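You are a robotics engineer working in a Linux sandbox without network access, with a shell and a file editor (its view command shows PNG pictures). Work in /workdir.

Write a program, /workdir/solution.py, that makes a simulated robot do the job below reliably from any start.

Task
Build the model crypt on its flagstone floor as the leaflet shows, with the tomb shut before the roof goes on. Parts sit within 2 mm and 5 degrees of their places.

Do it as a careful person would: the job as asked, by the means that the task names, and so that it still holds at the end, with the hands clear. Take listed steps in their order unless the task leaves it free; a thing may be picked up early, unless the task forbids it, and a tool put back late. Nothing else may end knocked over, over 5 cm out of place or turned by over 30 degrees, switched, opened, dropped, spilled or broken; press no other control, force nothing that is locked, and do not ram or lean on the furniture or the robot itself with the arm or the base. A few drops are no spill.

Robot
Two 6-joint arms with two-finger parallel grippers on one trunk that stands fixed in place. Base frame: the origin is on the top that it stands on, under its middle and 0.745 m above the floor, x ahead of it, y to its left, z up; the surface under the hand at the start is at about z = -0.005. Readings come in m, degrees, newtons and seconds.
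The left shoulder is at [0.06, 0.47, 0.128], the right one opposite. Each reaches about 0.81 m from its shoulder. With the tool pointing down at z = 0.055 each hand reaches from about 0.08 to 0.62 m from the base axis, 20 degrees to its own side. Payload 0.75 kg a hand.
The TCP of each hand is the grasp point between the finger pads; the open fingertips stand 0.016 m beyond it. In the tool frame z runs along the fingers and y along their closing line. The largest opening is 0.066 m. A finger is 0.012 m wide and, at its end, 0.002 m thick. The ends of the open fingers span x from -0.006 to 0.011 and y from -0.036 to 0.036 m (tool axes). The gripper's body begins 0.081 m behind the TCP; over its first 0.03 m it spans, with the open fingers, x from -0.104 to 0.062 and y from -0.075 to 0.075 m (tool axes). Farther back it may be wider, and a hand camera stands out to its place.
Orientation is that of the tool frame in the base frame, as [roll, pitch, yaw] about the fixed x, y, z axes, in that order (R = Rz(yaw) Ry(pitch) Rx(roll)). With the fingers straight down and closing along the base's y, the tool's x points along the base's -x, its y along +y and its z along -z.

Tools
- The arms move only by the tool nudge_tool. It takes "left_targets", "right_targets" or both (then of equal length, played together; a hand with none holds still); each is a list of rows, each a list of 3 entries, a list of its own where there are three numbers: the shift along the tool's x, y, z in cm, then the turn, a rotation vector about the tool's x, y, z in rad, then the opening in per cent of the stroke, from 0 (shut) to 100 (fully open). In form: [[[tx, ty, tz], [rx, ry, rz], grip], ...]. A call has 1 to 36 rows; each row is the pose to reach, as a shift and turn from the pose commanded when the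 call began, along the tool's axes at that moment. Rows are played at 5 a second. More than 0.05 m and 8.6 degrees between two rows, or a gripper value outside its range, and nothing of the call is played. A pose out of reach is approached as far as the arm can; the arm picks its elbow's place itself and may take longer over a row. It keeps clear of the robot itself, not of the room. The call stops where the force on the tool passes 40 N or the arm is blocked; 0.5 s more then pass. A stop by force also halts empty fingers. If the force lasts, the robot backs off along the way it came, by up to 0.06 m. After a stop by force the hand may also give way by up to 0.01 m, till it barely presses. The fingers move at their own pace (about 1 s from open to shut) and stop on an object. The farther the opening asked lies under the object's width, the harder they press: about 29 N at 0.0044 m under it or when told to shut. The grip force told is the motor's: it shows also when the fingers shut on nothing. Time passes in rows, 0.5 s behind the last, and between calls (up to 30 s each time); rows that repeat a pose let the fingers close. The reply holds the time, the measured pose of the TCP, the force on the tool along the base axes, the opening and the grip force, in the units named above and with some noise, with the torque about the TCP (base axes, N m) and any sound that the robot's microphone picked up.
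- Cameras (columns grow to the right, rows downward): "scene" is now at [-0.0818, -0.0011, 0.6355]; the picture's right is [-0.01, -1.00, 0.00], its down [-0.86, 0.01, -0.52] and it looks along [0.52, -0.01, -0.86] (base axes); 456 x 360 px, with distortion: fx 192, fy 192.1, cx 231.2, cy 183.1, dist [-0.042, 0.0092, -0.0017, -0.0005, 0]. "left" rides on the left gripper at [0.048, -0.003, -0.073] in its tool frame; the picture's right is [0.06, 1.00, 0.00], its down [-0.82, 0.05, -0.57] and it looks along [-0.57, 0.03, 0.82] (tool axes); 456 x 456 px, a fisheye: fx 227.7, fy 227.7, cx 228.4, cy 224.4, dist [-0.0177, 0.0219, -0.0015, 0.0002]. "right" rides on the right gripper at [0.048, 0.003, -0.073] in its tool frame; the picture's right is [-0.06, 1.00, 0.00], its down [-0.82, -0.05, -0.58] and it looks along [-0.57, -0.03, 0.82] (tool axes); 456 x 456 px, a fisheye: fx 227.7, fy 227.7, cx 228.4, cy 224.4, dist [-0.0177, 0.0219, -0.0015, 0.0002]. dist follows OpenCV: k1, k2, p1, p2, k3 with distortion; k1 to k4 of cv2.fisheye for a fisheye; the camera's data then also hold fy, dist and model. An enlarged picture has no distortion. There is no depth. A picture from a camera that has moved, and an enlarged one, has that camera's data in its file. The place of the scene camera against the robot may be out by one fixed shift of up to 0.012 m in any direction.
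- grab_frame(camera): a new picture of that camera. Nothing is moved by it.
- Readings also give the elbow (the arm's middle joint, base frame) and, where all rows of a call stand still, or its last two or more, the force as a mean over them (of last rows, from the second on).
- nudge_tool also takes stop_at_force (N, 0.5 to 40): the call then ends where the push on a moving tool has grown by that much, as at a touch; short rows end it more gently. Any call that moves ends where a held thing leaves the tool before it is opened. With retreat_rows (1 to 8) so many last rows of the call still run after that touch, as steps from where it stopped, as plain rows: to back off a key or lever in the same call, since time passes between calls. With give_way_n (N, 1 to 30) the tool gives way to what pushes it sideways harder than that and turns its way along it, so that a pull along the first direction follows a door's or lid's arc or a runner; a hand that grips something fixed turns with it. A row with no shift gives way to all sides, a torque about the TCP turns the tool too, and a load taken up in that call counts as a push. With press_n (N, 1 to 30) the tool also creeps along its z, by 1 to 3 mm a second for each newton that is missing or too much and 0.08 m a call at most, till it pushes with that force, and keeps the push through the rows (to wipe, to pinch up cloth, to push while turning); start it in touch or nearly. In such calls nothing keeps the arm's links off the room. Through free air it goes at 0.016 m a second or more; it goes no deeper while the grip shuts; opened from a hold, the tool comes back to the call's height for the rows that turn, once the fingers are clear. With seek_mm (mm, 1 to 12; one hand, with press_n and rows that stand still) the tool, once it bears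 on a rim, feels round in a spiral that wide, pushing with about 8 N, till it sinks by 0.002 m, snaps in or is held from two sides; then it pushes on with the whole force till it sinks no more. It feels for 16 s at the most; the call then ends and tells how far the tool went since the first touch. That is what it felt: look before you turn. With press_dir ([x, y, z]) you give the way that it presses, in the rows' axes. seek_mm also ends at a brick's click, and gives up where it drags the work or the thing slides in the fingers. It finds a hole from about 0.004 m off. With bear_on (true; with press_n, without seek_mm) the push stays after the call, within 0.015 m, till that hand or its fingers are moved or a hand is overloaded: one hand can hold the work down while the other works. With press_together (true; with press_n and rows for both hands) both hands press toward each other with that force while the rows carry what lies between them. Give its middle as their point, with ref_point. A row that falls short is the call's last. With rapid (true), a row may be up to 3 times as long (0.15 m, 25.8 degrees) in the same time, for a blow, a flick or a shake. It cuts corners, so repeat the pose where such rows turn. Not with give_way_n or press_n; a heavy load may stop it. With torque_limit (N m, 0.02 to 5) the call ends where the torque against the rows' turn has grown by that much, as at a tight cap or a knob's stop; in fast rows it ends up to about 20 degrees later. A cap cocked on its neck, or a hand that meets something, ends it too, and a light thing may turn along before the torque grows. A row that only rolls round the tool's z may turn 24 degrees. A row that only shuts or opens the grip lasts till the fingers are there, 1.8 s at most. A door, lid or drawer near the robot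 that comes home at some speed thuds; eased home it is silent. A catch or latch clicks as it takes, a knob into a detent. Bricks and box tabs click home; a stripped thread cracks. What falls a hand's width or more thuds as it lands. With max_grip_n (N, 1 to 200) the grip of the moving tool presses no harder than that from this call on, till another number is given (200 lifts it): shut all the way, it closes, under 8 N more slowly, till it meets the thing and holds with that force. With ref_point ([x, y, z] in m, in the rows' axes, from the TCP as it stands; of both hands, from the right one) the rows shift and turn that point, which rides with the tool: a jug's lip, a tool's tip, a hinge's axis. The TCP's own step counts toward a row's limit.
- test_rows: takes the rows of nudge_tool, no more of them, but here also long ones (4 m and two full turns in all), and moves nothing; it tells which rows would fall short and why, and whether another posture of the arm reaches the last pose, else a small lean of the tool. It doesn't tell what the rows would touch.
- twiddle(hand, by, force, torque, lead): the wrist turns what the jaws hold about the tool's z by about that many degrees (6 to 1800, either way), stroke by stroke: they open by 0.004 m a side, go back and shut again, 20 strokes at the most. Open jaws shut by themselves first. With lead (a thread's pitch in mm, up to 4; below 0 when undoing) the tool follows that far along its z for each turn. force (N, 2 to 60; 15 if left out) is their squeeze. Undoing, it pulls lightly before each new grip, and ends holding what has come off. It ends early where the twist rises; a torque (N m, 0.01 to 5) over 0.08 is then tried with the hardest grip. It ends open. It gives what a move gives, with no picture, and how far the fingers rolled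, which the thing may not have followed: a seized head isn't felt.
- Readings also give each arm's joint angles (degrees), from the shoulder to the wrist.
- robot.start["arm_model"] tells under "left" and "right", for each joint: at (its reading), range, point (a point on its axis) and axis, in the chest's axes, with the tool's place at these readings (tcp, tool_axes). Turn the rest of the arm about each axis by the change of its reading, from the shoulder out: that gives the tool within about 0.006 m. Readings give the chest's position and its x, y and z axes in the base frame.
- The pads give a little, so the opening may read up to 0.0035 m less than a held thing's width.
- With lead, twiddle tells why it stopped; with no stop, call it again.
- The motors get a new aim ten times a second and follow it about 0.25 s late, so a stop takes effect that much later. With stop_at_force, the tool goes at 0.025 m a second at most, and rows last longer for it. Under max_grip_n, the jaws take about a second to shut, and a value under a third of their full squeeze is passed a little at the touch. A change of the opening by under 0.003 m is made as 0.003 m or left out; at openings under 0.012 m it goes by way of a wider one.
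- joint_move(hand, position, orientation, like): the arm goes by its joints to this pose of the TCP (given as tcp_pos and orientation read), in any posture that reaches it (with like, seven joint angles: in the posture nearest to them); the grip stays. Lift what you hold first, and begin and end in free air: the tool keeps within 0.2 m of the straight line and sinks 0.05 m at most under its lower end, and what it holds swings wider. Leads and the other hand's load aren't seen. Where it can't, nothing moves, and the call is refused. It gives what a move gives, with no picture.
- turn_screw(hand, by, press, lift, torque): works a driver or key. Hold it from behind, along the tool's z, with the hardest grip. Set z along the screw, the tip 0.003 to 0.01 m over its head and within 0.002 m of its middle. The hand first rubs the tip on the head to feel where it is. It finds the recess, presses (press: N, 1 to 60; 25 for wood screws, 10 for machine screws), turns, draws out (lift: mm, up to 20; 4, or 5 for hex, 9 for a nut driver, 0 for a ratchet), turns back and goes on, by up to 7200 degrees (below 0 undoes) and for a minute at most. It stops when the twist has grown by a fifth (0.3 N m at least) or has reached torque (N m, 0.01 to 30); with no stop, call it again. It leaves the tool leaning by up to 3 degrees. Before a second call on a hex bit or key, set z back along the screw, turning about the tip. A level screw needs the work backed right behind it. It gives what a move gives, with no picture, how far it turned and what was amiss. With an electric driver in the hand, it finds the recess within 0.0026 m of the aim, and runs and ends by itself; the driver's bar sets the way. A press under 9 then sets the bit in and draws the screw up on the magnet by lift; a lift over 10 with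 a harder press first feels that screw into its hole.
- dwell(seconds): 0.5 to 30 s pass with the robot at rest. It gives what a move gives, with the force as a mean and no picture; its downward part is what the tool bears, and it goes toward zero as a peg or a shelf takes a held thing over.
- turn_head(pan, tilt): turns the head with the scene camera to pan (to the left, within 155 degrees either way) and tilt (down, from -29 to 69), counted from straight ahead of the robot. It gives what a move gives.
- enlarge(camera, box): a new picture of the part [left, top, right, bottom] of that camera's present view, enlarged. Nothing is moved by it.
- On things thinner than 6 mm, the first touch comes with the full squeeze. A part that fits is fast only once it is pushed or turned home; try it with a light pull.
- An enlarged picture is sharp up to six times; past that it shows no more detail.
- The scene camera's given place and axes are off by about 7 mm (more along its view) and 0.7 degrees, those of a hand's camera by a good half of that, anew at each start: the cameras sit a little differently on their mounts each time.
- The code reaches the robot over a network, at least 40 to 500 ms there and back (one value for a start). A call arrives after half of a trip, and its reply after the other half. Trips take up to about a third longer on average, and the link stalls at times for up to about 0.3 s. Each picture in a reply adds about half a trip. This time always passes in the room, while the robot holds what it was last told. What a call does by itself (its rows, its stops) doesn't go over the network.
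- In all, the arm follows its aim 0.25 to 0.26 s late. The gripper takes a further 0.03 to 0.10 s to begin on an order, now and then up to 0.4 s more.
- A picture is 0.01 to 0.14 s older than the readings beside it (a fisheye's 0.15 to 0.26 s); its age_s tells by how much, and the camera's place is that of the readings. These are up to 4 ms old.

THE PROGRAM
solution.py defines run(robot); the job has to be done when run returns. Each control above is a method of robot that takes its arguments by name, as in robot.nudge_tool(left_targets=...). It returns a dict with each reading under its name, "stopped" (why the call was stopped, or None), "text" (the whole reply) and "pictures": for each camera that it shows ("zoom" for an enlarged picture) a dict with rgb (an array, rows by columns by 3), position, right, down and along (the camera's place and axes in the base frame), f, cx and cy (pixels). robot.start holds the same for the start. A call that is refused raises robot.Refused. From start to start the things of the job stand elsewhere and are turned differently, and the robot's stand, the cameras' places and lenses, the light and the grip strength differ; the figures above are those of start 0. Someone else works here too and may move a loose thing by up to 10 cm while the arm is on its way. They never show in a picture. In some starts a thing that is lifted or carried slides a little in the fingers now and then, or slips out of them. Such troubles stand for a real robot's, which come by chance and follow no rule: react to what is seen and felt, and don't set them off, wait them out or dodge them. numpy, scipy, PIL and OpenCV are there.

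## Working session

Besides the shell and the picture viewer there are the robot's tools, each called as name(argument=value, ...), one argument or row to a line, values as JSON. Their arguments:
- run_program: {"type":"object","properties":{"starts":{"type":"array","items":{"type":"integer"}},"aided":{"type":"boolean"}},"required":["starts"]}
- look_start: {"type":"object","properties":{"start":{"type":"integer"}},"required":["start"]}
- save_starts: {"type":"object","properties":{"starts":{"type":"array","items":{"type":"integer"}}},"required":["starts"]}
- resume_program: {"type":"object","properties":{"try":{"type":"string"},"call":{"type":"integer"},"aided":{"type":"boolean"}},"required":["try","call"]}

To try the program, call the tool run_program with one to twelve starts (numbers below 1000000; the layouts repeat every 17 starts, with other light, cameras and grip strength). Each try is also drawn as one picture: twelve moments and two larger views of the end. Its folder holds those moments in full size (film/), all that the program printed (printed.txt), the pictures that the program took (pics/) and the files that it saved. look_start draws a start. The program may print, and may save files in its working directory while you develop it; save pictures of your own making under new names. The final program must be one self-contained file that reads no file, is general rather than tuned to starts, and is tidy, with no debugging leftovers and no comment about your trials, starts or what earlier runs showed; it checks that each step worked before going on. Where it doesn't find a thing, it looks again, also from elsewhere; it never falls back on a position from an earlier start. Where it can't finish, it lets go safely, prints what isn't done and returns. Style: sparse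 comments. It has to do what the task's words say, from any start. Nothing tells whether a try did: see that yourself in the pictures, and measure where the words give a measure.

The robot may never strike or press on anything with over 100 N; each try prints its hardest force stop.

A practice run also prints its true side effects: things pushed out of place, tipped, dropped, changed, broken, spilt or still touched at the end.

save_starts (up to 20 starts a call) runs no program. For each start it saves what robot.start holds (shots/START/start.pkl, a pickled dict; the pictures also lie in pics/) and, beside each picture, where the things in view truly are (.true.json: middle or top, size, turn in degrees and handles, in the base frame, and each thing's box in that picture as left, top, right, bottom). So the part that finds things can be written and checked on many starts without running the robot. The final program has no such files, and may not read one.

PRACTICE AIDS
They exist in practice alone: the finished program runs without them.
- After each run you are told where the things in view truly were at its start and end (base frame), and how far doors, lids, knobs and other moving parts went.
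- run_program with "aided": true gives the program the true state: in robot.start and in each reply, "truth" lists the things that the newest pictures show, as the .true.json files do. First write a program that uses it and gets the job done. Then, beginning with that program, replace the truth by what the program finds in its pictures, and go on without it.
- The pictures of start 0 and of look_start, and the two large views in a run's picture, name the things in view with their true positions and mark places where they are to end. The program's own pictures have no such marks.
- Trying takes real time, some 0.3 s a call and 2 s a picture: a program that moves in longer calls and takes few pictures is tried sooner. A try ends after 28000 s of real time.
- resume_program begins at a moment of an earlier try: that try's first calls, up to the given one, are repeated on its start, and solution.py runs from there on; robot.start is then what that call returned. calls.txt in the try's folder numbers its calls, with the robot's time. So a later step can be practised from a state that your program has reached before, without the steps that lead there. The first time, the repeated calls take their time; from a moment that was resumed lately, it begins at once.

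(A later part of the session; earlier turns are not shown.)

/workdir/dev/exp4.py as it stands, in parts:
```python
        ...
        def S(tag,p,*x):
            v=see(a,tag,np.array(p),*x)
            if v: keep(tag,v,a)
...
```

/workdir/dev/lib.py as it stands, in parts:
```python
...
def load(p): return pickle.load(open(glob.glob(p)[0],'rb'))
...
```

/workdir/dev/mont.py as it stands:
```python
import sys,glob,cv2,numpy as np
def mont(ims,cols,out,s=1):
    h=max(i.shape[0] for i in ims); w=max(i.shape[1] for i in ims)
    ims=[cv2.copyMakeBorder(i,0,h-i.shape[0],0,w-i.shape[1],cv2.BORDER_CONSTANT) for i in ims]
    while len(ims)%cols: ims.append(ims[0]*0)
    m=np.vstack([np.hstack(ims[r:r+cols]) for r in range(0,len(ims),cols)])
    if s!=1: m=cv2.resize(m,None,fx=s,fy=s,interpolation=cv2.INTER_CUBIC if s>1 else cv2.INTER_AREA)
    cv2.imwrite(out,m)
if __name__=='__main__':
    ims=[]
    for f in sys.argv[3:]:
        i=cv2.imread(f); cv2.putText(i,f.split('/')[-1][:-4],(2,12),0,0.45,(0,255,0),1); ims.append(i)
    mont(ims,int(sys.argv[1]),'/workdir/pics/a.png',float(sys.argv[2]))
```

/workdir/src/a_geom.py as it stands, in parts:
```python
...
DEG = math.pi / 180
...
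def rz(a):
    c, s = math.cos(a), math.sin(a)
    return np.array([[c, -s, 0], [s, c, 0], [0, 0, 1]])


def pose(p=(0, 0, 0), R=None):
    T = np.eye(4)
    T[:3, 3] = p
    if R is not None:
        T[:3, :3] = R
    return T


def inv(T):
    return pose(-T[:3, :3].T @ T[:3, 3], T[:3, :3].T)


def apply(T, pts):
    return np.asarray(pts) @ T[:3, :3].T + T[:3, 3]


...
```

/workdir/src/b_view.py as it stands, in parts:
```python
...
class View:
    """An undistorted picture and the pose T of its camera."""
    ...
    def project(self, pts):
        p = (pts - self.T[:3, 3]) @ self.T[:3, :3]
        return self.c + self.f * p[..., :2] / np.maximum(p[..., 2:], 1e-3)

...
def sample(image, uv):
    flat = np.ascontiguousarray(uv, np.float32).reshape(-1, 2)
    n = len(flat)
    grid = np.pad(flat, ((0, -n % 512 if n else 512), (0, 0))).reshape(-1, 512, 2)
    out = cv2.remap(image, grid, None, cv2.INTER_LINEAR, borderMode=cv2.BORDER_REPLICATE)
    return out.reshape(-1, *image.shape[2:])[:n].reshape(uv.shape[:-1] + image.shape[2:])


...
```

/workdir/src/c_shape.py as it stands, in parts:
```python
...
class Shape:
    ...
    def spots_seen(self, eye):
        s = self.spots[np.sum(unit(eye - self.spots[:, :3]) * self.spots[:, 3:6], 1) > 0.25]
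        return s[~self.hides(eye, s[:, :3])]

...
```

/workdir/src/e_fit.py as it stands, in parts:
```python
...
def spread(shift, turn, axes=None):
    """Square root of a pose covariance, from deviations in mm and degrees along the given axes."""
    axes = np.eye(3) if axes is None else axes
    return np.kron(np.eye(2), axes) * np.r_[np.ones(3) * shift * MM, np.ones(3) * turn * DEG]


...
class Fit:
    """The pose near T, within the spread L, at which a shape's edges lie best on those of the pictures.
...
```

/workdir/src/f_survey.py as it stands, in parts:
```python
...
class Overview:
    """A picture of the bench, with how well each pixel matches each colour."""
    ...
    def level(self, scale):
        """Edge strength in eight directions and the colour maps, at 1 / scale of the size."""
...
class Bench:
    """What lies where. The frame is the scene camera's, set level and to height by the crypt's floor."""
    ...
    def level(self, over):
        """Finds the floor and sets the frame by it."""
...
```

```bash
cd /workdir && cat src/f_survey.py src/g_arm.py
```

```text
# ---------------------------------------------------------------- finding things

TABLE, MAT = -0.005, 0.004


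def between(x, low, high, soft=0.05):
    return np.clip(np.minimum(x - low, high - x) / (2 * soft) + 0.5, 0, 1)


def cover_of(things):
    return [(t.shape, t.T, -1.5 * MM if t.kind.hollows else 0) for t in things]


def direction(along):
    return np.round(np.arctan2(along[..., 1], along[..., 0]) * 8 / math.pi).astype(int) % 8


class Overview:
    """A picture of the bench, with how well each pixel matches each colour."""

    def __init__(self, view):
        self.view, self.levels = view, {}
        self.dbg = []
        grid = np.mgrid[0.08:0.48:0.005, -0.33:0.33:0.005, 0:1].reshape(3, -1).T
        probe = sample(view.soft, view.project(grid)) + 1
        probe = probe[np.argsort(probe[:, 0] / probe[:, 2])]
        mat, wood = (np.median(part, 0) for part in np.array_split(probe, 4)[::3])
        light = np.log(view.soft / np.sqrt(mat * wood) + 0.1)
        warm, green = light[..., 0] - light[..., 2], light[..., 1] - (light[..., 0] + light[..., 2]) / 2
        plain = between(green, -0.12, 0.2)
        self.warm, self.known = warm, np.zeros(warm.shape, np.uint8)
        self.colours = np.stack([
            between(warm, -0.2, 0.29) * plain, between(warm, 0.29, 1.05) * plain,
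            between(light[..., 1], -9, -0.35, 0.1) * between(warm, -0.36, 0.45), between(warm, 0.8, 9),
            between(warm, -9, -0.65), between(warm, 0.45, 9), between(warm, -0.7, -0.2) * plain,
            np.full_like(warm, 0.8)], -1)

    def level(self, scale):
        """Edge strength in eight directions and the colour maps, at 1 / scale of the size."""
        if scale not in self.levels:
            def small(image):
                return cv2.resize(image, None, fx=1 / scale, fy=1 / scale, interpolation=cv2.INTER_AREA)

            image = small(self.view.soft)
            gx, gy = (cv2.Scharr(image, -1, i, 1 - i, scale=1 / 32) for i in (1, 0))
            xx, yy, xy = (gx * gx).sum(2), (gy * gy).sum(2), (gx * gy).sum(2)
            power, angle = np.hypot(xx - yy, 2 * xy), np.arctan2(2 * xy, xx - yy) / 2
            maps = [power / (power + 150) * np.sin(angle - k * math.pi / 8) ** 10 for k in range(8)]
            maps = [m * (small((self.known >> k & 1).astype(np.float32)) < 0.2) for k, m in enumerate(maps)]
            maps = [0.35 * m + 0.65 * cv2.dilate(m, np.ones((3, 3))) for m in maps]
            self.levels[scale] = np.array(maps + [small(self.colours[..., k]) for k in range(len(COLOURS))])
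        return self.levels[scale]

    def hues(self, shape, T, cover=()):
        """How well the picture has the colours of the shape at T."""
        eye = self.view.T[:3, 3]
        spots = shape.spots_seen(apply(inv(T), eye))
        spots = spots[~covered(eye, apply(T, spots[:, :3]), cover)]
        u, v = np.clip(self.view.project(apply(T, spots[:, :3])).round(), 0, self.view.size - 1).astype(int).T
        colour = spots[:, 6].astype(int)
        weight = (1.5 + spots[:, 3:6] @ T[2, :3]) / np.sqrt(np.bincount(colour, minlength=1))[colour]
        return weight @ self.colours[v, u, colour] / (weight.sum() + 1e-9)

    def explain(self, thing, cover):
        """Notes the thing's edges, so that they don't count for another."""
        eye = self.view.T[:3, 3]
        marks = thing.shape.seen(apply(inv(thing.T), eye), MM)
        marks = marks[~covered(eye, apply(thing.T, marks[:, :3]), cover)]
        a, b = (self.view.project(apply(thing.T, marks[:, :3] + k * MM * marks[:, 3:6])) for k in (0, 1))
        keep = self.view.holds(a, 3)
        (u, v), way = a[keep].round().astype(int).T, direction(b - a)[keep]
        for du, dv in itertools.product(range(-2, 3), repeat=2):
            self.known[v + dv, u + du] |= sum(1 << (way + k) % 8 for k in (-1, 0, 1)).astype(np.uint8)
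        self.levels = {}

    def merit(self, thing, fit, cover):
        """The share of the thing's edges that shows and that nothing else explains, times its match in colour."""
        e = fit.edges
        shown = e.weight * ~covered(self.view.T[:3, 3], apply(thing.T, e.marks[:, :3]), cover)
        u, v = e.uv.round().astype(int).T
        fresh = 1 - (self.known[v, u] >> (direction(e.normal) + 4) % 8 & 1)
        share = fit.share * shown.sum() / e.weight.sum()
        return shown @ (fit.hits * fresh) / (shown.sum() + 10) * self.hues(thing.shape, thing.T, cover) * min(1, 0.4 + share)

    def guesses(self, shape, turns, free, count):
        """The poses, with one of the given orientations, at which the shape matches the free pixels best."""
        view, eye, pad = self.view, self.view.T[:3, 3], 40
        scale = 2 ** (round(2 * math.log2(max(shape.radius * view.f / eye[2] / 21, 1.4))) / 2)
        maps = self.level(scale)
        free = cv2.resize(free, maps.shape[:0:-1], interpolation=cv2.INTER_AREA)
        main = maps[8 + np.bincount(shape.spots[:, 6].astype(int)).argmax()] * free
        near = cv2.erode(free, np.ones((3, 3))) * cv2.dilate(main, np.ones((3, 3)))
        busy = np.array([cv2.blur(m * near, (25, 25)) for m in maps[:8]])
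        busy = np.min([busy[k] + busy[k - 1] + busy[k - 2] + busy[k - 3] for k in range(8)], 0)
        worth = (cv2.blur(main, (11, 11)) > 0.2) * (cv2.blur(main, (25, 25)) > 0.2) * busy
        pixels = np.argwhere((worth > 0.08) & (np.indices(worth.shape).sum(0) % 2 == 0))
        cells = pixels // 20 @ (1000, 1)
        maps = np.pad(maps * free + 0.4 * (1 - free), ((0, 0), (pad, pad), (pad, pad)))
        strides = np.array(maps.strides) // maps.itemsize
        sketches, found = {}, []
        groups = sorted((pixels[cells == cell] for cell in np.unique(cells)), key=lambda vu: -worth[tuple(vu.T)].max())
        for vu in groups[:25000 // len(turns)]:
            centres = view.on_level((vu[:, ::-1] + 0.5) * scale - 0.5, MAT + 0.012)
            centre = centres.mean(0)
            key = tuple(np.round(4 * unit(eye - centre)))
            if key not in sketches:
                sketches[key] = np.array([shape.sketch(eye - centre, R) for R in turns])
            sketch = sketches[key]
            J = (view.project(centre + MM * np.eye(3)) - view.project(centre)) / (MM * scale)
            along, colour = sketch[..., 3:6] @ J, sketch[..., 6].astype(int)
            index = np.where(colour < 0, direction(along), 8 + colour) * strides[0]
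            index += np.clip(np.round(sketch[..., :3] @ J), -pad, pad).astype(int) @ strides[:0:-1]
            weights = np.stack([norm(along), colour >= 0], 1).astype(np.float32)
            values = maps.take(index[..., None] + (vu + pad) @ strides[1:])
            score = (weights / weights.sum(2, keepdims=True) @ values).prod(1)
            found += [(score[k].max(), centres[score[k].argmax()], turns[k]) for k in np.argsort(-score.max(1))[:12]]
        best = []
        for score, p, R in sorted(found, key=lambda f: -f[0]):
            close = [Q for q, Q in best if math.dist(p, q) < 0.4 * shape.radius]
            if score > 0.2 and len(best) < count and len(close) < 3 and all(np.sum(Q * R) < 2.75 for Q in close):
                best.append((p, R))
        self.dbg.append(len(groups))
        return [pose(p - R @ shape.middle, R) for p, R in best]

    def outline(self, mask, shape, T, value=0):
        for corners in shape.corners:
            cv2.fillConvexPoly(mask, cv2.convexHull(self.view.project(apply(T, corners)).round().astype(int)), value)


def orientations(kind, leaning):
    """The ways in which a thing rests on a level top, or all ways."""
    rests = list(kind.rests)
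    if leaning:
        rests += [rx(tilt * DEG) @ rz(roll * DEG) for tilt in range(15, 180, 15)
                 for roll in range(0, 360 // kind.fold, 30)]
    return [rz(yaw * DEG) @ R for R in rests
            for yaw in np.arange(0, 360 / (kind.fold if abs(R[2, 2]) > 0.99 else 1), 15 if leaning else 7.5 if kind.hollows else 10)]


class Bench:
    """What lies where. The frame is the scene camera's, set level and to height by the crypt's floor."""

    def __init__(self):
        self.things, self.fix, self.mat, self.mat_half = [], np.eye(4), np.eye(4), np.ones(2)

    def of(self, kind):
        return [t for t in self.things if t.kind is kind]

    def ground(self, pts):
        on_mat = np.all(np.abs(apply(inv(self.mat), pts)[:, :2]) < self.mat_half, 1)
        z = np.where(on_mat, MAT, TABLE)
        for t in self.things:
            if t.kind.hollows:
                p, corners = apply(inv(t.T), pts)[:, :2], t.shape.corners[0]
                top = np.full(len(p), corners[:, 2].max())
                for hollow in np.array(t.kind.hollows) * MM:
                    top[np.all(np.abs(p - hollow[:2]) < hollow[2:4], 1)] = hollow[4]
                z = np.where(np.all(np.abs(p) < corners.max(0)[:2] - MM, 1), t.T[2, 3] + top, z)
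        return z

    def grounded(self, shape, T, eye):
        """T slid along the line of sight until the shape rests on what is below it."""
        ray = eye - apply(T, shape.middle)
        ray /= ray[2]
        pts = apply(T, shape.vertices)
        lifts = TABLE - pts[:, 2].min() + np.arange(0, 30) * MM
        pts = (pts + lifts[:, None, None] * ray).reshape(-1, 3)
        clear = (pts[:, 2] - self.ground(pts)).reshape(len(lifts), -1).min(1) > -0.5 * MM
        return shifted(T, ray * lifts[np.argmax(clear)])

    def try_on(self, over, kind, T):
        """The thing as it fits the picture near T, and its twin."""
        eye, found = over.view.T[:3, 3], []
        tilt = 0.2 if kind.hollows else 4
        size = max(2.5, kind.shape.radius / MM / 20)
        for twin in [np.eye(4)] + [kind.twin] * (kind.twin is not None):
            fit = Fit(kind.shape, self.grounded(kind.shape, T @ twin, eye), spread((size, size, 1), (tilt, tilt, 4)),
                      [(over.view, cover_of(self.things))])
            T = self.grounded(kind.shape, fit.T, eye)
            thing = Thing(kind, T)
            if fit.score < 0.2 or not self.in_bounds(thing.middle, 0.015):
                break
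            found.append((thing, fit))
        return found

    def find_mat(self, over):
        mask = cv2.morphologyEx((over.colours[..., COLOURS.index("mat")] > 0.5).astype(np.uint8),
                                cv2.MORPH_CLOSE, np.ones((5, 5)))
        mask = cv2.morphologyEx(mask, cv2.MORPH_OPEN, np.ones((15, 15)))
        _, labels, stats, _ = cv2.connectedComponentsWithStats(mask)
        areas = stats[1:, cv2.CC_STAT_AREA]
        uv = np.argwhere(np.isin(labels, 1 + np.flatnonzero(areas > 0.15 * areas.max())))[::3, ::-1]
        centre, size, angle = cv2.minAreaRect(over.view.on_level(uv, MAT)[:, :2].astype(np.float32))
        quarters = round(angle / 90)
        self.mat = pose((*centre, MAT), rz((angle - 90 * quarters) * DEG))
        self.mat_half = np.roll(size, quarters) / 2

    def in_bounds(self, p, slack):
        m = apply(inv(self.mat), p)
        mast = (p[..., 0] < 0.055) & (np.abs(p[..., 1]) < 0.055)
        leaflet = (m[..., 0] > self.mat_half[0] + slack) & (np.abs(m[..., 1] + 0.17) < 0.22)
        trunk = np.hypot(p[..., 0] - 0.06, np.abs(p[..., 1]) - 0.47) < 0.1
        return ~(mast | leaflet | trunk)

    def free_pixels(self, over):
        uv = np.indices(over.view.size[::-1] // 4)[::-1].transpose(1, 2, 0) * 4 + 1.5
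        free = self.in_bounds(over.view.on_level(uv, MAT), 0.05)
        free = cv2.resize(free.astype(np.float32), tuple(over.view.size))
        for t in self.things:
            if not t.kind.hollows:
                over.outline(free, t.shape, t.T)
        return free

    def search(self, over, kinds, leaning, least):
        """Adds the things of these kinds that are missing and match the picture well enough."""
        def missing(kind):
            return kind.count - len(self.of(kind))

        free = self.free_pixels(over)
        found = [pair for kind in kinds if missing(kind)
                 for T in over.guesses(kind.shape, orientations(kind, leaning), free, 5 + 4 * missing(kind))
                 for pair in self.try_on(over, kind, T)]
        new = None
        self.rest = []
        while found:
            for thing, fit in found:
                if new is None or norm(thing.middle - new.middle) < 1.6 * (thing.shape.radius + new.shape.radius):
                    thing.score = over.merit(thing, fit, cover_of(self.things))
            new, _ = found.pop(int(np.argmax([thing.score for thing, _ in found])))
            if new.score < least:
                self.rest.append(new)
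                break
            if missing(new.kind):
                over.explain(new, cover_of(self.things))
                self.things.append(new)
            else:
                self.rest.append(new)

    def level(self, over):
        """Finds the floor and sets the frame by it."""
        view = over.view
        eye, fits = view.T[:3, 3], []
        for T in over.guesses(FLOOR.shape, orientations(FLOOR, False), self.free_pixels(over), 4):
            L = np.c_[spread(5, (0.6, 0.6, 3)), np.r_[0.012 * unit(eye - T[:3, 3]), 0, 0, 0]]
            fits += [Fit(FLOOR.shape, T @ pose(R=rz(turn * DEG)), L, [(view, ())]) for turn in (-3, 3, 177, 183)]
        if not fits or max(f.score for f in fits) < 0.45:
            raise Trouble("the floor is not in sight")
        T = Fit(FLOOR.shape, max(fits, key=lambda f: f.score).T, spread(20, 2), [(view, ())], False).T
        true = pose(view.on_level(view.project(T[:3, 3]), MAT + 0.016), rz(yaw_of(T)))
        self.fix = true @ inv(T)
        view.T = self.fix @ view.T
        self.things.append(Thing(FLOOR, true, 1))
        over.explain(self.things[-1], ())
        self.find_mat(over)


# ---------------------------------------------------------------- arms

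STROKE = 0.066


class Trouble(Exception):
    """A step did not work out."""


def enlarge(robot, camera, lens, T, pts):
    """An enlarged picture that shows the points, from the camera that stands at T."""
    p = apply(inv(T), pts)
    radius = np.maximum(norm(p[:, :2]), 1e-9)
    angle = np.arctan2(radius, p[:, 2])
    r = angle if lens["model"] == "fisheye" else np.tan(np.minimum(angle, 1.1))
    r = r * (1 + lens["dist"][0] * r ** 2 + lens["dist"][1] * r ** 4)
    uv = p[:, :2] * (lens["f"] * r / radius)[:, None] + (lens["cx"], lens["cy"])
    size = np.array(lens["rgb"].shape[1::-1])
    span = size * np.clip((np.ptp(uv, axis=0) / size).max(), 1 / 6, 0.5)
    low = np.clip((uv.min(0) + uv.max(0) - span) / 2, 0, size - span)
    box = [int(round(n)) for n in np.r_[low, low + span]]
    return View(robot.enlarge(camera=camera, box=box)["pictures"]["zoom"])


class Arm:
    """One arm, with its calibration (base shift, joint offsets, camera mount) and its joints' friction."""

    PRIOR = np.r_[[10 * MM] * 3, np.array([0.15, 0.15, 0.6, 1.2, 1.2, 1.2, 2.5, 2, 2.2]) * DEG,
                  [3.5 * MM] * 3, [0.3 * DEG] * 3, np.array([0.6, 0.6, 0.3, 0.3]) * DEG]

    def __init__(self, robot, side):
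        self.robot, self.side = robot, side
        self.lens = robot.start["pictures"][side]
        self.fix, self.doubt, self.sightings = np.zeros(len(self.PRIOR)), np.diag(self.PRIOR), []
        self.learnt = np.zeros((2, 6))
        self.aim, self.opening, self.squeeze = None, STROKE, None
        self.read(robot.start)
        self.mount = inv(fk(side, self.q)) @ View(self.lens).T

    def read(self, reply):
        R = Rotation.from_euler("xyz", reply[self.side + "_orientation"], degrees=True).as_matrix()
        sign = -1 if self.side == "left" else 1
        q = np.delete(reply[self.side + "_joint angles"], 2) * DEG * (sign, 1, 1, sign, 1, sign)
        weight = np.array([1e4] * 3 + [600] * 3)
        J = jacobian(self.side, q) * weight[:, None]
        miss = delta(fk(self.side, q), pose(reply[self.side + "_tcp_pos"], R)) * weight
        self.q = q + np.linalg.solve(J.T @ J + np.eye(6) * 600 ** 2, J.T @ miss)
        self.width, self.reply = reply[self.side + "_gripper_width"], reply

    # calibration

    def levers(self, q):
        """Measures of the weight that the shoulder, elbow, forearm and wrist bear."""
        elbow, wrist, T = chain(self.side, q)
        out = rz(q[0])[:, 0]
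        near, far = (elbow - SHOULDER[self.side]) @ out, (wrist + 0.07 * T[:3, 2] - SHOULDER[self.side]) @ out
        return np.r_[far + 0.8 * near, far - near, np.cross(T[:3, 2], EZ) @ jacobian(self.side, q)[3:, 3:5]]

    def offsets(self, q):
        return self.fix[6:12] + np.r_[0, self.fix[18:] * self.levers(q), 0]

    @property
    def base(self):
        return moved(np.eye(4), self.fix[:6])

    @property
    def eye(self):
        return moved(self.mount, self.fix[12:18])

    @property
    def T(self):
        return self.tool(self.q)

    def tool(self, q):
        return self.base @ fk(self.side, q + self.offsets(q))

    def joints(self, T):
        """The readings at which the tool truly stands at T."""
        q = ik(self.side, inv(self.base) @ T)
        return None if q is None else q - self.offsets(q - self.fix[6:12])

    def influence(self, q, point):
        """How each calibration value moves a point that rides with the camera."""
        T = self.tool(q)
        J = carried(jacobian(self.side, q + self.offsets(q)), point - T[:3, 3])
        mount = carried(np.kron(np.eye(2), T[:3, :3]), point - apply(T, self.eye[:3, 3]))
        return np.c_[carried(np.eye(6), point), J, mount, J[:, 1:5] * self.levers(q)]

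    def uncertainty(self, point):
        return np.c_[1.5 * self.influence(self.q, point) @ self.doubt, spread(0.5, 0.2)]

    def learn(self, view, seen, known, L):
        """Calibrates on a thing that stands at known and was seen at seen, with the spread L."""
        L = np.c_[L, spread(0.25, 0.08)]
        self.sightings.append((view.q, inv(view.T) @ seen, known, np.linalg.inv(root(L @ L.T))))
        for step in range(4):
            H, b = np.diag(self.PRIOR ** -2), -self.fix / self.PRIOR ** 2
            for q, relative, known, W in self.sightings[:8] + self.sightings[8:][-40:]:
                guess = self.tool(q) @ self.eye @ relative
                J, miss = W @ self.influence(q, guess[:3, 3]), W @ delta(guess, known)
                trust = 1 / (1 + miss @ miss / 25) if step or len(self.sightings) > 6 else 1
                H, b = H + trust * J.T @ J, b + trust * J.T @ miss
            self.fix = self.fix + np.linalg.solve(H, b)
        self.doubt = root(np.linalg.inv(H))

    def look(self, pts):
        view = enlarge(self.robot, self.side, self.lens, self.T @ self.eye, pts)
        miss = delta(fk(self.side, self.q), view.T @ inv(self.mount))
        self.q = view.q = self.q + np.linalg.lstsq(jacobian(self.side, self.q), miss, rcond=0.01)[0]
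        view.T = self.T @ self.eye
        return view

    # motion

    def band(self, q):
        """How far each joint stands from its aim while it turns up (first row) or down (second row)."""
        shoulder, elbow = self.levers(q)[:2]
        return self.learnt + DEG * np.array([[-0.25, 0.1 + 0.6 * shoulder, 0.45 * elbow, -0.2, -0.04, -0.3],
                                             [0.25, 0.3 + 2.5 * shoulder, 0.2 + 2.7 * elbow, 0.2, 0.22, 0.3]])

    def send(self, aims, openings):
        if self.aim is None:
            self.anchor()
        for i in range(0, len(aims), 36):
            steps = [inv(fk(self.side, self.aim)) @ fk(self.side, a) for a in aims[i:i + 36]]
            rows = [[(S[:3, 3] * 100).tolist(), rotvec(S[:3, :3]).tolist(), float(np.clip(100 * w / STROKE, 0, 100))]
                    for S, w in zip(steps, openings[i:])]
            extra = {"max_grip_n": self.squeeze} if self.squeeze else {}
            self.read(self.robot.nudge_tool(**{self.side + "_targets": rows}, **extra))
            self.aim, self.opening = aims[i + len(rows) - 1], openings[i + len(rows) - 1]
            if self.reply["stopped"]:
                self.aim = None
                raise Trouble("the arm stopped: " + str(self.reply["stopped"]))

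    def anchor(self):
        """Rows count from the commanded pose; this sets it to a known one at which the arm stays put."""
        aim = self.q - self.band(self.q).mean(0)
        T = fk(self.side, aim)
        angles = Rotation.from_matrix(T[:3, :3]).as_euler("xyz", degrees=True)
        self.read(self.robot.joint_move(hand=self.side, position=T[:3, 3].tolist(), orientation=angles.tolist(),
                                        like=list(self.reply[self.side + "_joint angles"])))
        self.aim = aim

    def follow(self, path, pace=0.03, opening=None, rest=1, push=1.0):
        """Moves through the joint readings in path, by about pace per row, allowing for friction and sag."""
        start = self.q
        knots = np.array([start] + list(path))
        steps = [jacobian(self.side, (a + b) / 2) @ (b - a) for a, b in zip(knots, knots[1:])]
        cost = np.r_[0, np.cumsum([max(norm(d[:3]) / pace, norm(d[3:]) / (6.5 * DEG), 1e-6) for d in steps])]
        cost += np.r_[0, np.cumsum(np.abs(np.diff(knots, axis=0)).max(1))] / (60 * DEG)
        at = np.linspace(0, cost[-1], math.ceil(cost[-1]) + 1)
        if len(at) > 3:
            at = np.r_[0, at[1] * 0.35, at[1:-1], at[-1] - at[1] * 0.3, at[-1]]
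        qs = np.array([np.interp(at, cost, column) for column in knots.T]).T
        way, aims = np.zeros(6), []
        for a, b in zip(qs, qs[1:]):
            way = np.clip(way + (b - a) / (0.05 * DEG), -1, 1)
            low, high = self.band(b)
            aims.append(b - (low + high) / 2 + push * way * (high - low) / 2)
        aims = self.within_limits(aims) + aims[-1:] * rest
        self.send(aims, [self.opening if opening is None else opening] * len(aims))
        return way * (np.abs(qs[-1] - qs[max(len(qs) - 4, 0)]) > 0.5 * DEG)

    def within_limits(self, aims):
        if self.aim is None:
            self.anchor()
        out = [self.aim]
        for aim in aims:
            d = delta(fk(self.side, out[-1]), fk(self.side, aim))
            out += list(np.linspace(out[-1], aim, 2 + int(max(norm(d[:3]) / 0.046, norm(d[3:]) / (8 * DEG))))[1:])
        return out[1:]

    def travel(self, path, **how):
        """A move through free air, from which the friction of the joints is learnt."""
        way = self.follow(path, **how)
        miss = np.clip(self.q - self.aim - self.band(self.q), -0.4 * DEG, 0.4 * DEG)
        self.learnt += 0.12 * miss * [way > 0.9, way < -0.9]

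    def line(self, A, B):
        d = delta(A, B)
        path = [self.joints(moved(A, d * t)) for t in np.linspace(0, 1, 2 + int(norm(d[:3]) / 0.01))[1:]]
        if any(q is None for q in path):
            raise Trouble("out of reach")
        return path

    def grip(self, opening, rows=4):
        if self.aim is None:
            self.anchor()
        self.send([self.aim] * rows, [opening] * rows)
```

```bash
cd /workdir && cat dev/lib.py dev/d1.py dev/exp6.py dev/exp5.py
```

```text
import os; os.environ["OMP_NUM_THREADS"]=os.environ["OPENBLAS_NUM_THREADS"]="1"
import glob,pickle,sys,time
for _f in sorted(glob.glob('/workdir/src/*.py')): exec(compile(open(_f).read(),_f,'exec'))
np.set_printoptions(linewidth=200,suppress=True,precision=2)
from mont import mont
def load(p): return pickle.load(open(glob.glob(p)[0],'rb'))
def save(rgb,name='a',s=1):
    if s!=1: rgb=cv2.resize(rgb,None,fx=s,fy=s,interpolation=cv2.INTER_CUBIC if s>1 else cv2.INTER_AREA)
    cv2.imwrite(f'/workdir/pics/{name}.png',rgb[...,::-1] if rgb.ndim==3 else rgb)
def draw(view,items,s=2,cover=(),img=None,crop=None,gain=1):
    im=cv2.resize(np.clip(view.rgb*float(gain),0,255).astype(np.uint8),None,fx=s,fy=s,interpolation=cv2.INTER_CUBIC) if img is None else img
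    allp=[]
    for k,(sh,T) in enumerate(items):
        eye=view.T[:3,3]
        m=sh.seen(apply(inv(T),eye),2.5*norm(T[:3,3]-eye)/view.f); pts=apply(T,m[:,:3])
        for o,P,g in cover: pts=pts[~o.hides(apply(inv(P),eye),apply(inv(P),pts),g)]
        uv=(view.project(pts)+.5)*s-.5; allp.append(uv)
        for u,v in uv.round().astype(int):
            if 0<=u<im.shape[1] and 0<=v<im.shape[0]: im[v,u]=[(255,0,0),(0,255,0),(255,0,255),(255,255,0)][k%4]
    if crop:
        p=np.concatenate(allp); c=((p.min(0)+p.max(0))/2-crop/2).astype(int); c=np.clip(c,0,np.maximum(np.array(im.shape[1::-1])-crop,0))
        im=im[c[1]:c[1]+crop,c[0]:c[0]+crop]
    return np.ascontiguousarray(im)
def show(ims,cols,name='a',s=1): mont([np.ascontiguousarray(i[...,::-1]) for i in ims],cols,f'/workdir/pics/{name}.png',s)
def rd(r,h): return pose(r[h+'_tcp_pos'],Rotation.from_euler('xyz',r[h+'_orientation'],degrees=True).as_matrix())
def bundle(build,par,free,obs,iters=(3,2,1.5,1,1,.8),prior=1.5):
    """obs: list of [T,L,sights]; estimates par[free]."""
    import copy
    p0=dict(par)
    for blur in iters:
        sh=build(**par); alts=[build(**dict(par,**{k:par[k]+0.01})) for k in free]
        E0=np.array(sh.edges); H=np.eye(len(free))/prior**2; b=np.array([p0[k]-par[k] for k in free])/prior**2; back=[]
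        for o in obs:
            T,L,sights=o; A=0; B=0
            for v,cover in sights:
                e=Edges(v,sh,T,int(3*blur+2),cover,3000)
                if e.n<8: continue
                P=e.marks[:,:3]; d=E0[:,3:6]-E0[:,:3]; t=np.clip(np.einsum('nek,ek->ne',P[:,None]-E0[:,:3],d)/np.sum(d*d,1),0,1)
                i=norm(E0[:,:3]+t[...,None]*d-P[:,None]).argmin(1); t=t[np.arange(e.n),i][:,None]
                Jp=np.array([np.sum((((np.array(a.edges)-E0)[i,:3]*(1-t)+(np.array(a.edges)-E0)[i,3:6]*t)@T[:3,:3].T)*e.J[:,:3],1)/0.01 for a in alts]).T
                e.J=np.c_[e.J@L,Jp]; h,g=e.equations(np.zeros(e.J.shape[1]),blur); A=A+h/(2*blur)**2; B=B+g/(2*blur)**2
            n=L.shape[1]; K=np.linalg.inv(A[:n,:n]+np.eye(n))
            H+=A[n:,n:]-A[n:,:n]@K@A[:n,n:]; b+=B[n:]-A[n:,:n]@K@B[:n]; back.append((K,A[:n,n:],B[:n]))
        dp=np.linalg.solve(H,b)
        for k,d in zip(free,dp): par[k]+=d
        for o,(K,C,B) in zip(obs,back): o[0]=moved(o[0],o[1]@K@(B-C@dp))
    sd=np.sqrt(np.diag(np.linalg.inv(H)))
    print(' '.join('%s=%.2f(%.2f)'%(k,par[k],s) for k,s in zip(free,sd)))
    return build(**par)
def mkview(d):
    v=View(dict(rgb=d['rgb'],f=d['f'],cx=d['c'][0],cy=d['c'][1],position=d['T'][:3,3],right=d['T'][:3,0],down=d['T'][:3,1],along=d['T'][:3,2])); v.q=d.get('q'); return v
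U=np.r_[[MM]*3,[DEG]*3]
from lib import *
from multiprocessing import Pool
cv2.setNumThreads(1)
def one(d):
    t0=time.time(); b=Bench(); o=Overview(View(d['pic'])); b.level(o); t1=time.time()
    b.search(o,KINDS[1:3],False,.25); b.search(o,KINDS[3:5],False,.4); t2=time.time(); b.search(o,KINDS[3:],False,.42); rest=b.rest[:2];t3=time.time()
    b.search(o,KINDS[3:],True,.3)
    t=d['truth'][0]; C=b.things[0].T@inv(pose(t['centre'],rz(t['yaw']*DEG))@pose([0,.005,.008]))
    e=np.array([min((x.middle-apply(C,t['centre']) for x in b.things),key=norm)/MM for t in d['truth'][1:]])
    print(d['name'],len(b.things),'t %.0f %.0f %.0f %.0f'%(t1-t0,t2-t1,t3-t2,time.time()-t3),' '.join('%s%.0f'%(k.name[:3],100*min([x.score for x in b.of(k)]+[9]) if len(b.of(k))==k.count else -1) for k in KINDS[1:]),'|',[(x.name[:4],round(float(x.score),2)) for x in rest],np.abs(e).max(0).round(1),o.dbg if sys.argv[1:] else '',flush=True)
    return draw(o.view,[(x.shape,x.T) for x in b.things],1)[:800],(o.view.T,b.mat,b.mat_half,[(x.name,x.T) for x in b.things])
D=[d for d in load('ov.pkl') if not sys.argv[1:] or d['name'] in sys.argv[1:]]
R=Pool(2).map(one,D,1)
if len(R)>10: pickle.dump({d['name']:r[1] for d,r in zip(D,R)},open('det.pkl','wb'))
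else: show([r[0] for r in R],1)
import pickle,time
np.set_printoptions(linewidth=220,suppress=True,precision=2)
U=np.r_[[MM]*3,[DEG]*3]
def run(robot):
    F=floor_shape(); tr=robot.start['truth']
    P={}
    for t in tr: P.setdefault(t['name'].split()[0 if 'wall' in t['name'] else 1],[]).append(pose(t['centre'],rz(t['yaw']*DEG)))
    FT=P['floor'][0]@pose([0,.005,.008]); out={'P':P,'FT':FT}; V=[]
    def keep(tag,v,a,X=None): V.append((tag,dict(v.__dict__,soft=None),a.T,a.width,X)); pickle.dump(dict(out,V=V),open('o.pkl','wb'))
    lens=robot.start['pictures']['scene']; ST=View(lens).T
    ball=lambda p,r: p+r*np.r_[np.eye(3),-np.eye(3)]
    def go(a,T,safe=0.14):
        q=a.joints(T)
        up=lambda T: shifted(T,[0,0,max(0,safe-T[2,3])])
        a.travel([x for x in (a.joints(up(a.T)),a.joints(up(T)),q) if x is not None],rest=2)
    A={h:Arm(robot,h) for h in SHOULDER}
    for h,a in A.items(): a.travel([a.joints(pose([0.39,SHOULDER[h][1],0.22],ry(math.pi)))])
    a=A['left']; az=-55
    for k,(dy,ti,ro) in enumerate(((0,20,0),(-15,30,70),(10,35,150),(15,30,-70),(0,40,-10))):
        R=rz((az+dy)*DEG)@ry((180-ti)*DEG)@rz(ro*DEG)
        go(a,pose(FT[:3,3]-R@(np.array([0.048,0,-0.073])+unit(np.array([-0.3,0,0.95]))*.25),R))
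        if k==0:
            v=a.look(apply(a.T,[[.01,-.045,.02],[-.01,.045,-.01]])); L=np.kron(np.eye(2),a.T[:3,:3])@spread(3.5,.3)
            f=Fit(finger_shape(a.width),a.T,L,[(v,())]); print('fing',f.score,delta(np.eye(4),inv(a.T)@f.T)/U); keep('fing',v,a,f.T)
            a.mount0=a.mount; d=delta(a.mount,inv(f.T)@v.T); print(d/U)
        v=a.look(ball(FT[:3,3],.13))
        L=a.uncertainty(FT[:3,3]); L=root(L@L.T); rng=np.random.default_rng(0)
        f=max((Fit(F,moved(FT,.7*L@rng.normal(size=6)*(i>0)),L*.5,[(v,())]) for i in range(25 if k<2 else 8)),key=lambda f:f.score)
        f=Fit(F,f.T,spread(5,2),[(v,())],False); print(f.score,delta(FT,f.T)/U)
        if f.score>.45: a.learn(v,f.T,FT,f.L)
    print(a.fix[12:18]/U,norm(a.doubt)[12:18]/U)
    def sight(sh,T,L,tag,r=None):
        v=a.look(ball(apply(T,sh.middle),sh.radius*1.1) if r is None else r); f=Fit(sh,T,L,[(v,[(finger_shape(a.width),a.T,1.5*MM)])])
        print('  ',tag,'%.2f'%f.score,f.n,delta(T,f.T)/U,norm(f.L)/U); keep(tag,v,a,f.T); return f.T
    def held(*x):
        T0=a.T; T=sight(*x); print('   drift',delta(T0,a.T)/U); return inv(a.T)@T
    def job(name,sh,T,gz,gyaw,tilt,op,goal,sym,depth):
        print(name)
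        c=[T@pose([0,0,gz*MM],rz((gyaw+k*sym)*DEG)@ry((180-tilt)*DEG))@pose([-.0055,0,-.016]) for k in range(360//sym)]
        key=lambda X: 99 if a.joints(X) is None else abs(wrap(yaw_of(X)+math.pi-a.joints(X)[0]))
        G=inv(T)@min(c,key=key)
        a.opening=STROKE; go(a,shifted(T@G,[0,0,.05]))
        T=sight(sh,T,spread(3,[1,1,2]),name+' hover')
        a.follow(a.line(a.T,T@G),.012,op*MM,2); print('   miss',delta(T@G,a.T)/U)
        T=sight(sh,T,spread(1.5,1),name+' down'); H=inv(a.T)@T
        a.grip(0,6); print('   width',a.width,a.reply['left_gripper_force'],delta(T@G,a.T)/U)
        a.follow(a.line(a.T,shifted(a.T,[0,0,.04])),.01,rest=2)
        H=held(sh,a.T@H,spread(1.5,3),name+' held'); print('   H',delta(inv(G),H)/U)
        go(a,pose([.17,.06,.42],rz(-115*DEG)@ry(65*DEG)),.2)
        keep(name+' under',enlarge(robot,'scene',lens,ST,ball(apply(a.T@H,sh.middle),.04)),a,a.T@H)
        goal=min((FT@goal@pose(R=rz(k*sym*DEG)) for k in range(360//sym)),key=lambda X:key(X@G))
        go(a,shifted(goal@inv(H),[0,0,(depth+8)*MM]))
        for up in (2,-99):
            H=held(sh,a.T@H,spread(1,2),name+' over'); print('   H',delta(inv(G),H)/U)
            X=sight(F,FT,spread(1.5,.5),'floor',ball(goal[:3,3],.07))@inv(FT)@goal; print('   off',delta(X,a.T@H)/U)
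            a.follow(a.line(a.T,shifted(X@inv(H),[0,0,max(depth+up,-2)*MM])),.003,rest=2); print('   off',delta(X,a.T@H)/U,a.reply['left_ft_force'])
        for rad in (1,2,3,4):
            if delta(X,a.T@H)[2]<1.5*MM: break
            C=shifted(X@inv(H),[0,0,delta(X,a.T@H)[2]-.003])
            a.follow([a.joints(shifted(C,rz(t)@EX*rad*MM)) for t in np.arange(0,6.4,.8)]+[a.joints(C)],.001*rad,rest=2); print('   wig',rad,delta(X,a.T@H)/U,a.reply['left_ft_force'])
            a.follow(a.line(a.T,shifted(X@inv(H),[0,0,-2*MM])),.003,rest=2); print('   off',delta(X,a.T@H)/U,a.reply['left_ft_force'])
        H=held(sh,a.T@H,spread(1,2),name+' in'); print('   H',delta(inv(G),H)/U)
        a.grip(op*MM,4); a.follow(a.line(a.T,shifted(a.T,[0,0,.05])),.01,rest=2)
        sight(sh,X,spread(1,2),name+' after')
    job('tomb',tomb_shape(),P['tomb'][0]@pose([0,0,-.01]),10,90,15,40,pose([-.04,0,-.004]),180,4)
    job('well',well_shape(),P['well'][0]@pose([0,0,-.011]),11,0,25,46,pose([.04,0,-.004]),30,4)
    job('lid',lid_shape(),P['lid'][0]@pose([0,0,-.0095]),11,90,25,42,pose([-.04,0,.009]),180,7)
    for i,x,tilt in ((2,80,20),(4,0,45)):
        job('pillar',pillar_shape(),P['pillar'][i]@pose([0,0,-.028]),36,0,tilt,34,pose([-x*MM,.04,0]),90,7)
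    job('wall',wall_shape(OPENINGS['barred']),P['barred'][0]@pose([0,0,-.027]),48,0,25,24,pose([-.04,.04,0]),180,56)
    print(' '*2000)
import pickle,time
def run(robot):
    out={'truth':robot.start['truth'],'tiles':[],'leaf':[],'fing':{},'start':robot.start}
    def jm(h,T): return robot.joint_move(hand=h,position=T[:3,3].tolist(),orientation=Rotation.from_matrix(T[:3,:3]).as_euler('xyz',degrees=True).tolist())
    home={h:pose([0.39,SHOULDER[h][1],0.22],ry(math.pi)) for h in SHOULDER}
    for h in home: jm(h,home[h])
    robot.turn_head(pan=0,tilt=58); robot.dwell(seconds=0.5)
    r=robot.grab_frame(camera='scene'); s=r['pictures']['scene']; out['scene']=s; out['truth']=r['truth']
    for v in (-58,-2,54):
        for u in (-148,-75,-2,71):
            b=[int(s['cx']+u),int(s['cy']+v)]
            out['tiles'].append(robot.enlarge(camera='scene',box=b+[b[0]+76,b[1]+60])['pictures']['zoom'])
    for u in (-30,43):
        b=[int(s['cx']+u),int(s['cy']-114)]
        out['leaf'].append(robot.enlarge(camera='scene',box=b+[b[0]+76,b[1]+60])['pictures']['zoom'])
    out['wide']=robot.enlarge(camera='scene',box=[int(s['cx']-50),int(s['cy']-170),int(s['cx']+140),int(s['cy']-20)])['pictures']['zoom']
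    for h in home: out['fing'][h]=robot.enlarge(camera=h,box=[128,130,328,330])['pictures']['zoom']
    pickle.dump(out,open('o.pkl','wb'))
    print(' '*2000)
```

View /workdir/start0/pics/000_scene.png

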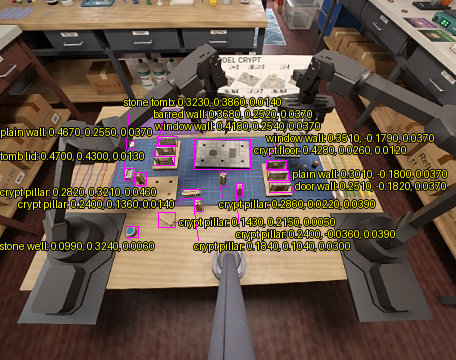

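```bash
cd /workdir/dev && python3 - <<'E'
from lib import *
D=load('ov.pkl'); print([d['name'] for d in D], D[0].keys(), D[0]['pic']['rgb'].shape)
print(D[0]['truth'][:2])
E
rm -f ../pics/a.png; timeout 200 python3 d1.py 105
```

```text
['102', '103', '104', '105', '106', '107', '108', '109', '110', '111', '112', '113', '114', '115', '116', '117', '118', '20', '21', '27', '30', '31'] dict_keys(['name', 'pic', 'truth', 'C', 'wide']) (1029, 1767, 3)
[{'name': 'crypt floor', 'centre': [0.428, 0.026, 0.008], 'size': [0.22, 0.15, 0.016], 'yaw': 89.0, 'tilt': 0, 'foot_top_z': [0.0, 0.016]}, {'name': 'crypt pillar', 'centre': [0.286, 0.022, 0.036], 'size': [0.02, 0.02, 0.07], 'yaw': 66.0, 'tilt': 0, 'foot_top_z': [0.0, 0.071]}]
105 22 t 1 3 8 5 pil75 wal38 roo63 wal-1 bat50 tom73 lid62 wel43 bra51 pil32 | [('batt', 0.41)] [34.8 56.3 25.7] [17, 74, 74, 46, 104, 99, 153, 153, 153, 153, 137, 191, 83, 189]
```

View /workdir/pics/a.png

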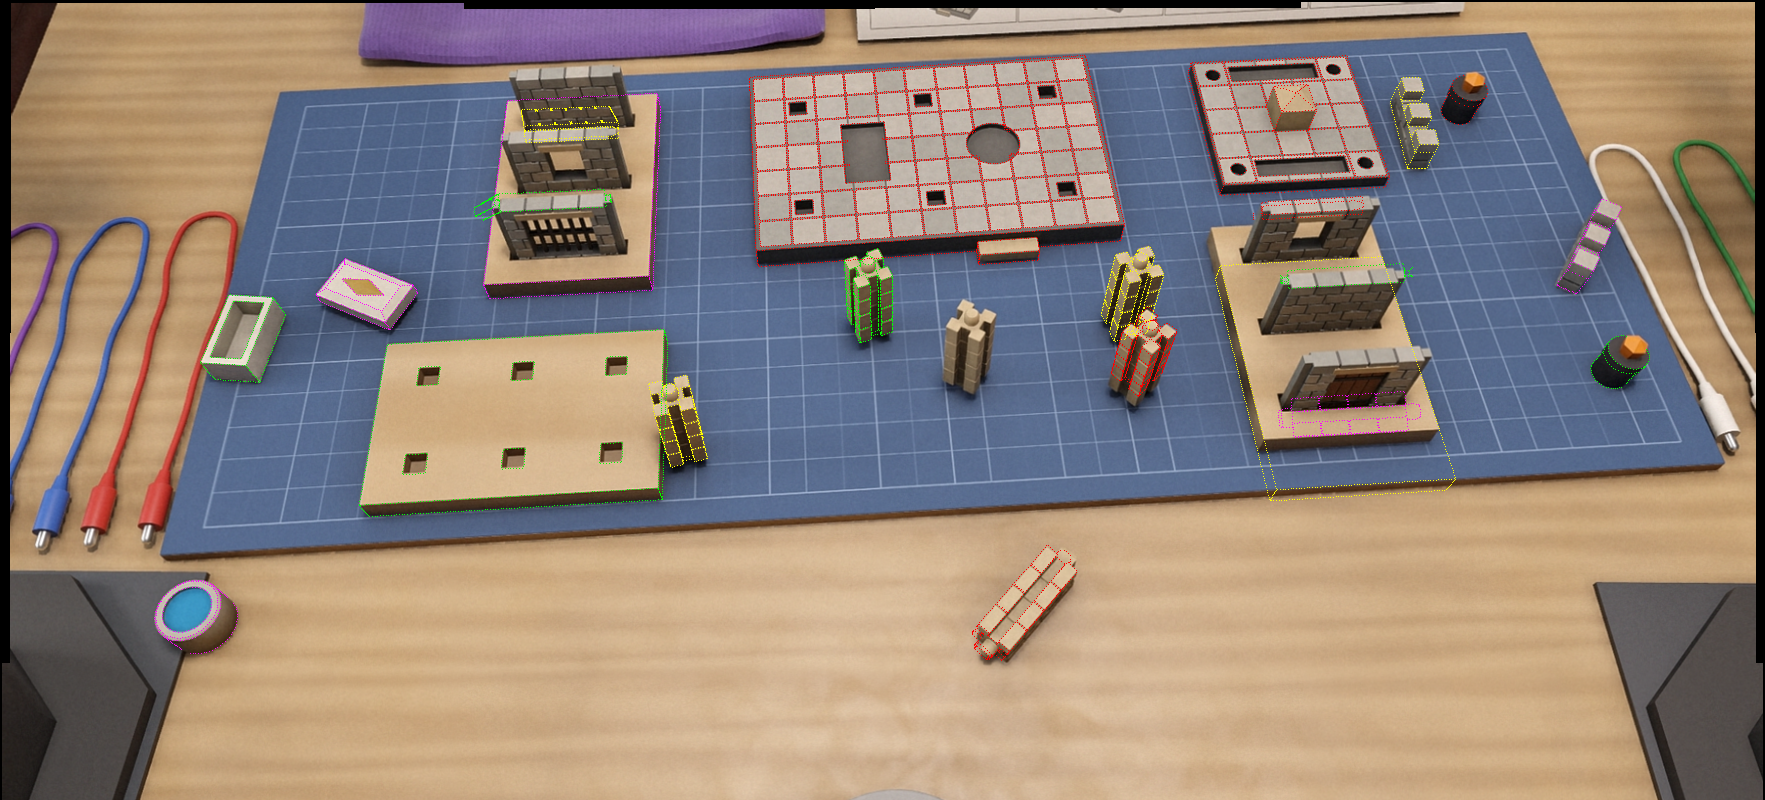

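```bash
cd /workdir/dev && cat > t2.py <<'E'
from lib import *
D=load('ov.pkl'); S={}
for d in D:
    b=Bench(); o=Overview(View(d['pic'])); b.level(o); view=o.view
    grid = np.mgrid[0.08:0.48:0.005, -0.33:0.33:0.005, 0:1].reshape(3, -1).T
    probe = sample(view.soft, view.project(grid)) + 1
    probe = probe[np.argsort(probe[:, 0] / probe[:, 2])]
    mat, wood = (np.median(part, 0) for part in np.array_split(probe, 4)[::3])
    light = np.log(view.soft / np.sqrt(mat * wood) + 0.1)
    t=d['truth'][0]; C=b.things[0].T@inv(pose(t['centre'],rz(t['yaw']*DEG))@pose([0,.005,.008]))
    eye=view.T[:3,3]; out=[]
    for t in d['truth'][1:]:
        k={'wall':WALL,'pillar':PILLAR,'tomb':TOMB,'lid':LID,'well':WELL}[t['name'].split()[1]]
        if t['tilt']>5: continue
        T=C@pose(t['centre'],rz(t['yaw']*DEG))@pose(-k.shape.middle)
        f=Fit(k.shape,T,spread(2,2),[(view,())]); T=f.T
        if f.n<20 or f.share<.9: continue
        out.append('%s%.0f'%(k.name[0],100*f.score))
        sp=k.shape.spots_seen(apply(inv(T),eye)); sp=sp[sp[:,6]<2]
        l=sample(light,view.project(apply(T,sp[:,:3])))
        for nm,m in (('top',sp[:,5]>.5),('side',sp[:,5]<.5)):
            if m.sum(): S.setdefault((k.name,nm),[]).append(np.c_[l[m,0]-l[m,2],l[m,1]-(l[m,0]+l[m,2])/2,l[m,1]])
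    print(d['name'],mat.round(),wood.round(),' '.join(out))
for k,v in S.items():
    v=np.concatenate(v); print(k,*[np.percentile(v[:,i],[2,10,50,90,98]) for i in range(3)])
E
timeout 300 python3 t2.py
```

```text
102 [ 79.  99. 130.] [178. 154. 117.] p48 p56 p53 p53 w42 w46 w49 w44 w45 w42 t77 l64 w65
103 [ 77.  97. 132.] [176. 151. 117.] p58 p52 p51 p54 p57 w40 w43 w45 w44 w44 w42 t77 l63 w70
104 [ 94. 115. 155.] [212. 177. 138.] p50 p46 p48 p44 w45 w44 w44 w44 w42 w41 t78 l61 w69
105 [ 88. 106. 139.] [200. 166. 127.] p50 p50 p49 p56 p55 w47 w46 w44 w44 w44 w43 t80 l65 w71
106 [ 80.  93. 119.] [186. 146. 106.] p53 p52 w46 w47 w45 w47 w43 w42 t77 l63 w68
107 [ 77.  93. 123.] [179. 147. 110.] p52 p55 p50 p50 p53 w45 w46 w48 w44 w46 w42 t77 l66 w69
108 [ 77.  98. 131.] [179. 155. 120.] p55 p58 p46 p50 w43 w47 w48 w45 w45 w43 t79 l62 w65
109 [ 87. 110. 146.] [195. 168. 132.] p50 p58 p49 w47 w47 w48 w46 w48 w44 t82 l66 w74
110 [ 81.  99. 132.] [185. 155. 119.] p53 p48 p52 p45 w44 w43 w42 w44 w43 w43 t79 l64 w63
111 [ 72.  95. 137.] [172. 151. 124.] p50 p52 p53 p54 p52 w42 w44 w48 w42 w46 w44 t76 l60 w70
112 [ 85. 100. 128.] [196. 156. 114.] p60 p50 w44 w47 w49 w45 w45 w46 t81 l68 w69
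113 [ 81.  95. 124.] [181. 147. 111.] p52 p53 p51 p52 w47 w46 w44 w46 w46 w44 t82 l65 w75
114 [ 83. 100. 127.] [184. 152. 112.] p53 p49 p54 p51 w41 w44 w45 w44 w43 w40 t72 w69
115 [ 78.  95. 127.] [184. 149. 112.] p55 p53 p56 p54 w44 w44 w48 w43 w46 w43 t81 l66 w72
116 [ 86. 104. 138.] [199. 166. 126.] p51 w48 w48 w45 w47 w46 w46 t82 l65 w70
117 [ 76.  99. 137.] [182. 158. 122.] p56 p57 p50 w44 w45 w51 w45 w45 w46 t80 l66 w75
118 [ 74.  90. 118.] [175. 143. 105.] p50 p51 p54 p55 p50 w43 w42 w48 w42 w44 w43 t77 l62 w67
20 [ 73. 104. 149.] [166. 162. 136.] p49 p51 p47 p55 p52 w46 w44 w47 w43 w42 w42 t77 l61 w71
21 [ 92. 108. 138.] [205. 167. 124.] p51 p50 w46 w46 w46 w47 w44 w44 t78 l63 w65
27 [ 74.  86. 110.] [174. 136.  97.] p56 p47 w43 w43 w47 w42 w43 w43 t78 l65 w66
30 [ 85. 103. 136.] [191. 158. 121.] p55 p50 p53 p54 w42 w44 w47 w43 w44 w41 t80 l61 w68
31 [ 75.  95. 127.] [170. 146. 112.] p49 w47 w47 w44 w46 w47 w44 t82 l67 w68
('pillar', 'top') [0.2  0.24 0.31 0.34 0.36] [0.01 0.02 0.03 0.04 0.04] [0.36 0.39 0.44 0.47 0.5 ]
('pillar', 'side') [0.21 0.39 0.64 0.82 0.89] [-0.02  0.02  0.06  0.08  0.1 ] [-1.17 -0.97 -0.36 -0.09  0.03]
('wall', 'top') [0.09 0.1  0.11 0.14 0.15] [-0.   -0.    0.    0.01  0.01] [-0.02  0.06  0.38  0.44  0.48]
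('wall', 'side') [0.11 0.21 0.37 0.49 0.9 ] [-0.05 -0.    0.02  0.04  0.05] [-1.56 -1.09 -0.56  0.17  0.32]
('tomb', 'top') [0.1  0.12 0.17 0.28 0.33] [0.   0.   0.01 0.04 0.05] [-0.38 -0.19  0.27  0.58  0.6 ]
('tomb', 'side') [-0.01  0.02  0.13  0.16  0.19] [-0.03 -0.02 -0.01  0.    0.01] [-0.6  -0.46 -0.12  0.03  0.11]
('lid', 'top') [0.07 0.1  0.12 0.14 0.15] [-0.    0.    0.01  0.01  0.01] [0.47 0.51 0.55 0.6  0.61]
('lid', 'side') [-0.04  0.01  0.11  0.15  0.17] [-0.02 -0.02 -0.01  0.01  0.02] [-0.33 -0.25 -0.09  0.03  0.1 ]
('well', 'top') [0.1  0.11 0.13 0.14 0.15] [-0.   -0.    0.    0.01  0.01] [0.36 0.38 0.41 0.44 0.45]
('well', 'side') [-0.14  0.13  0.61  0.74  0.78] [-0.06 -0.02  0.04  0.06  0.07] [-1.21 -0.83 -0.56 -0.28 -0.18]
```

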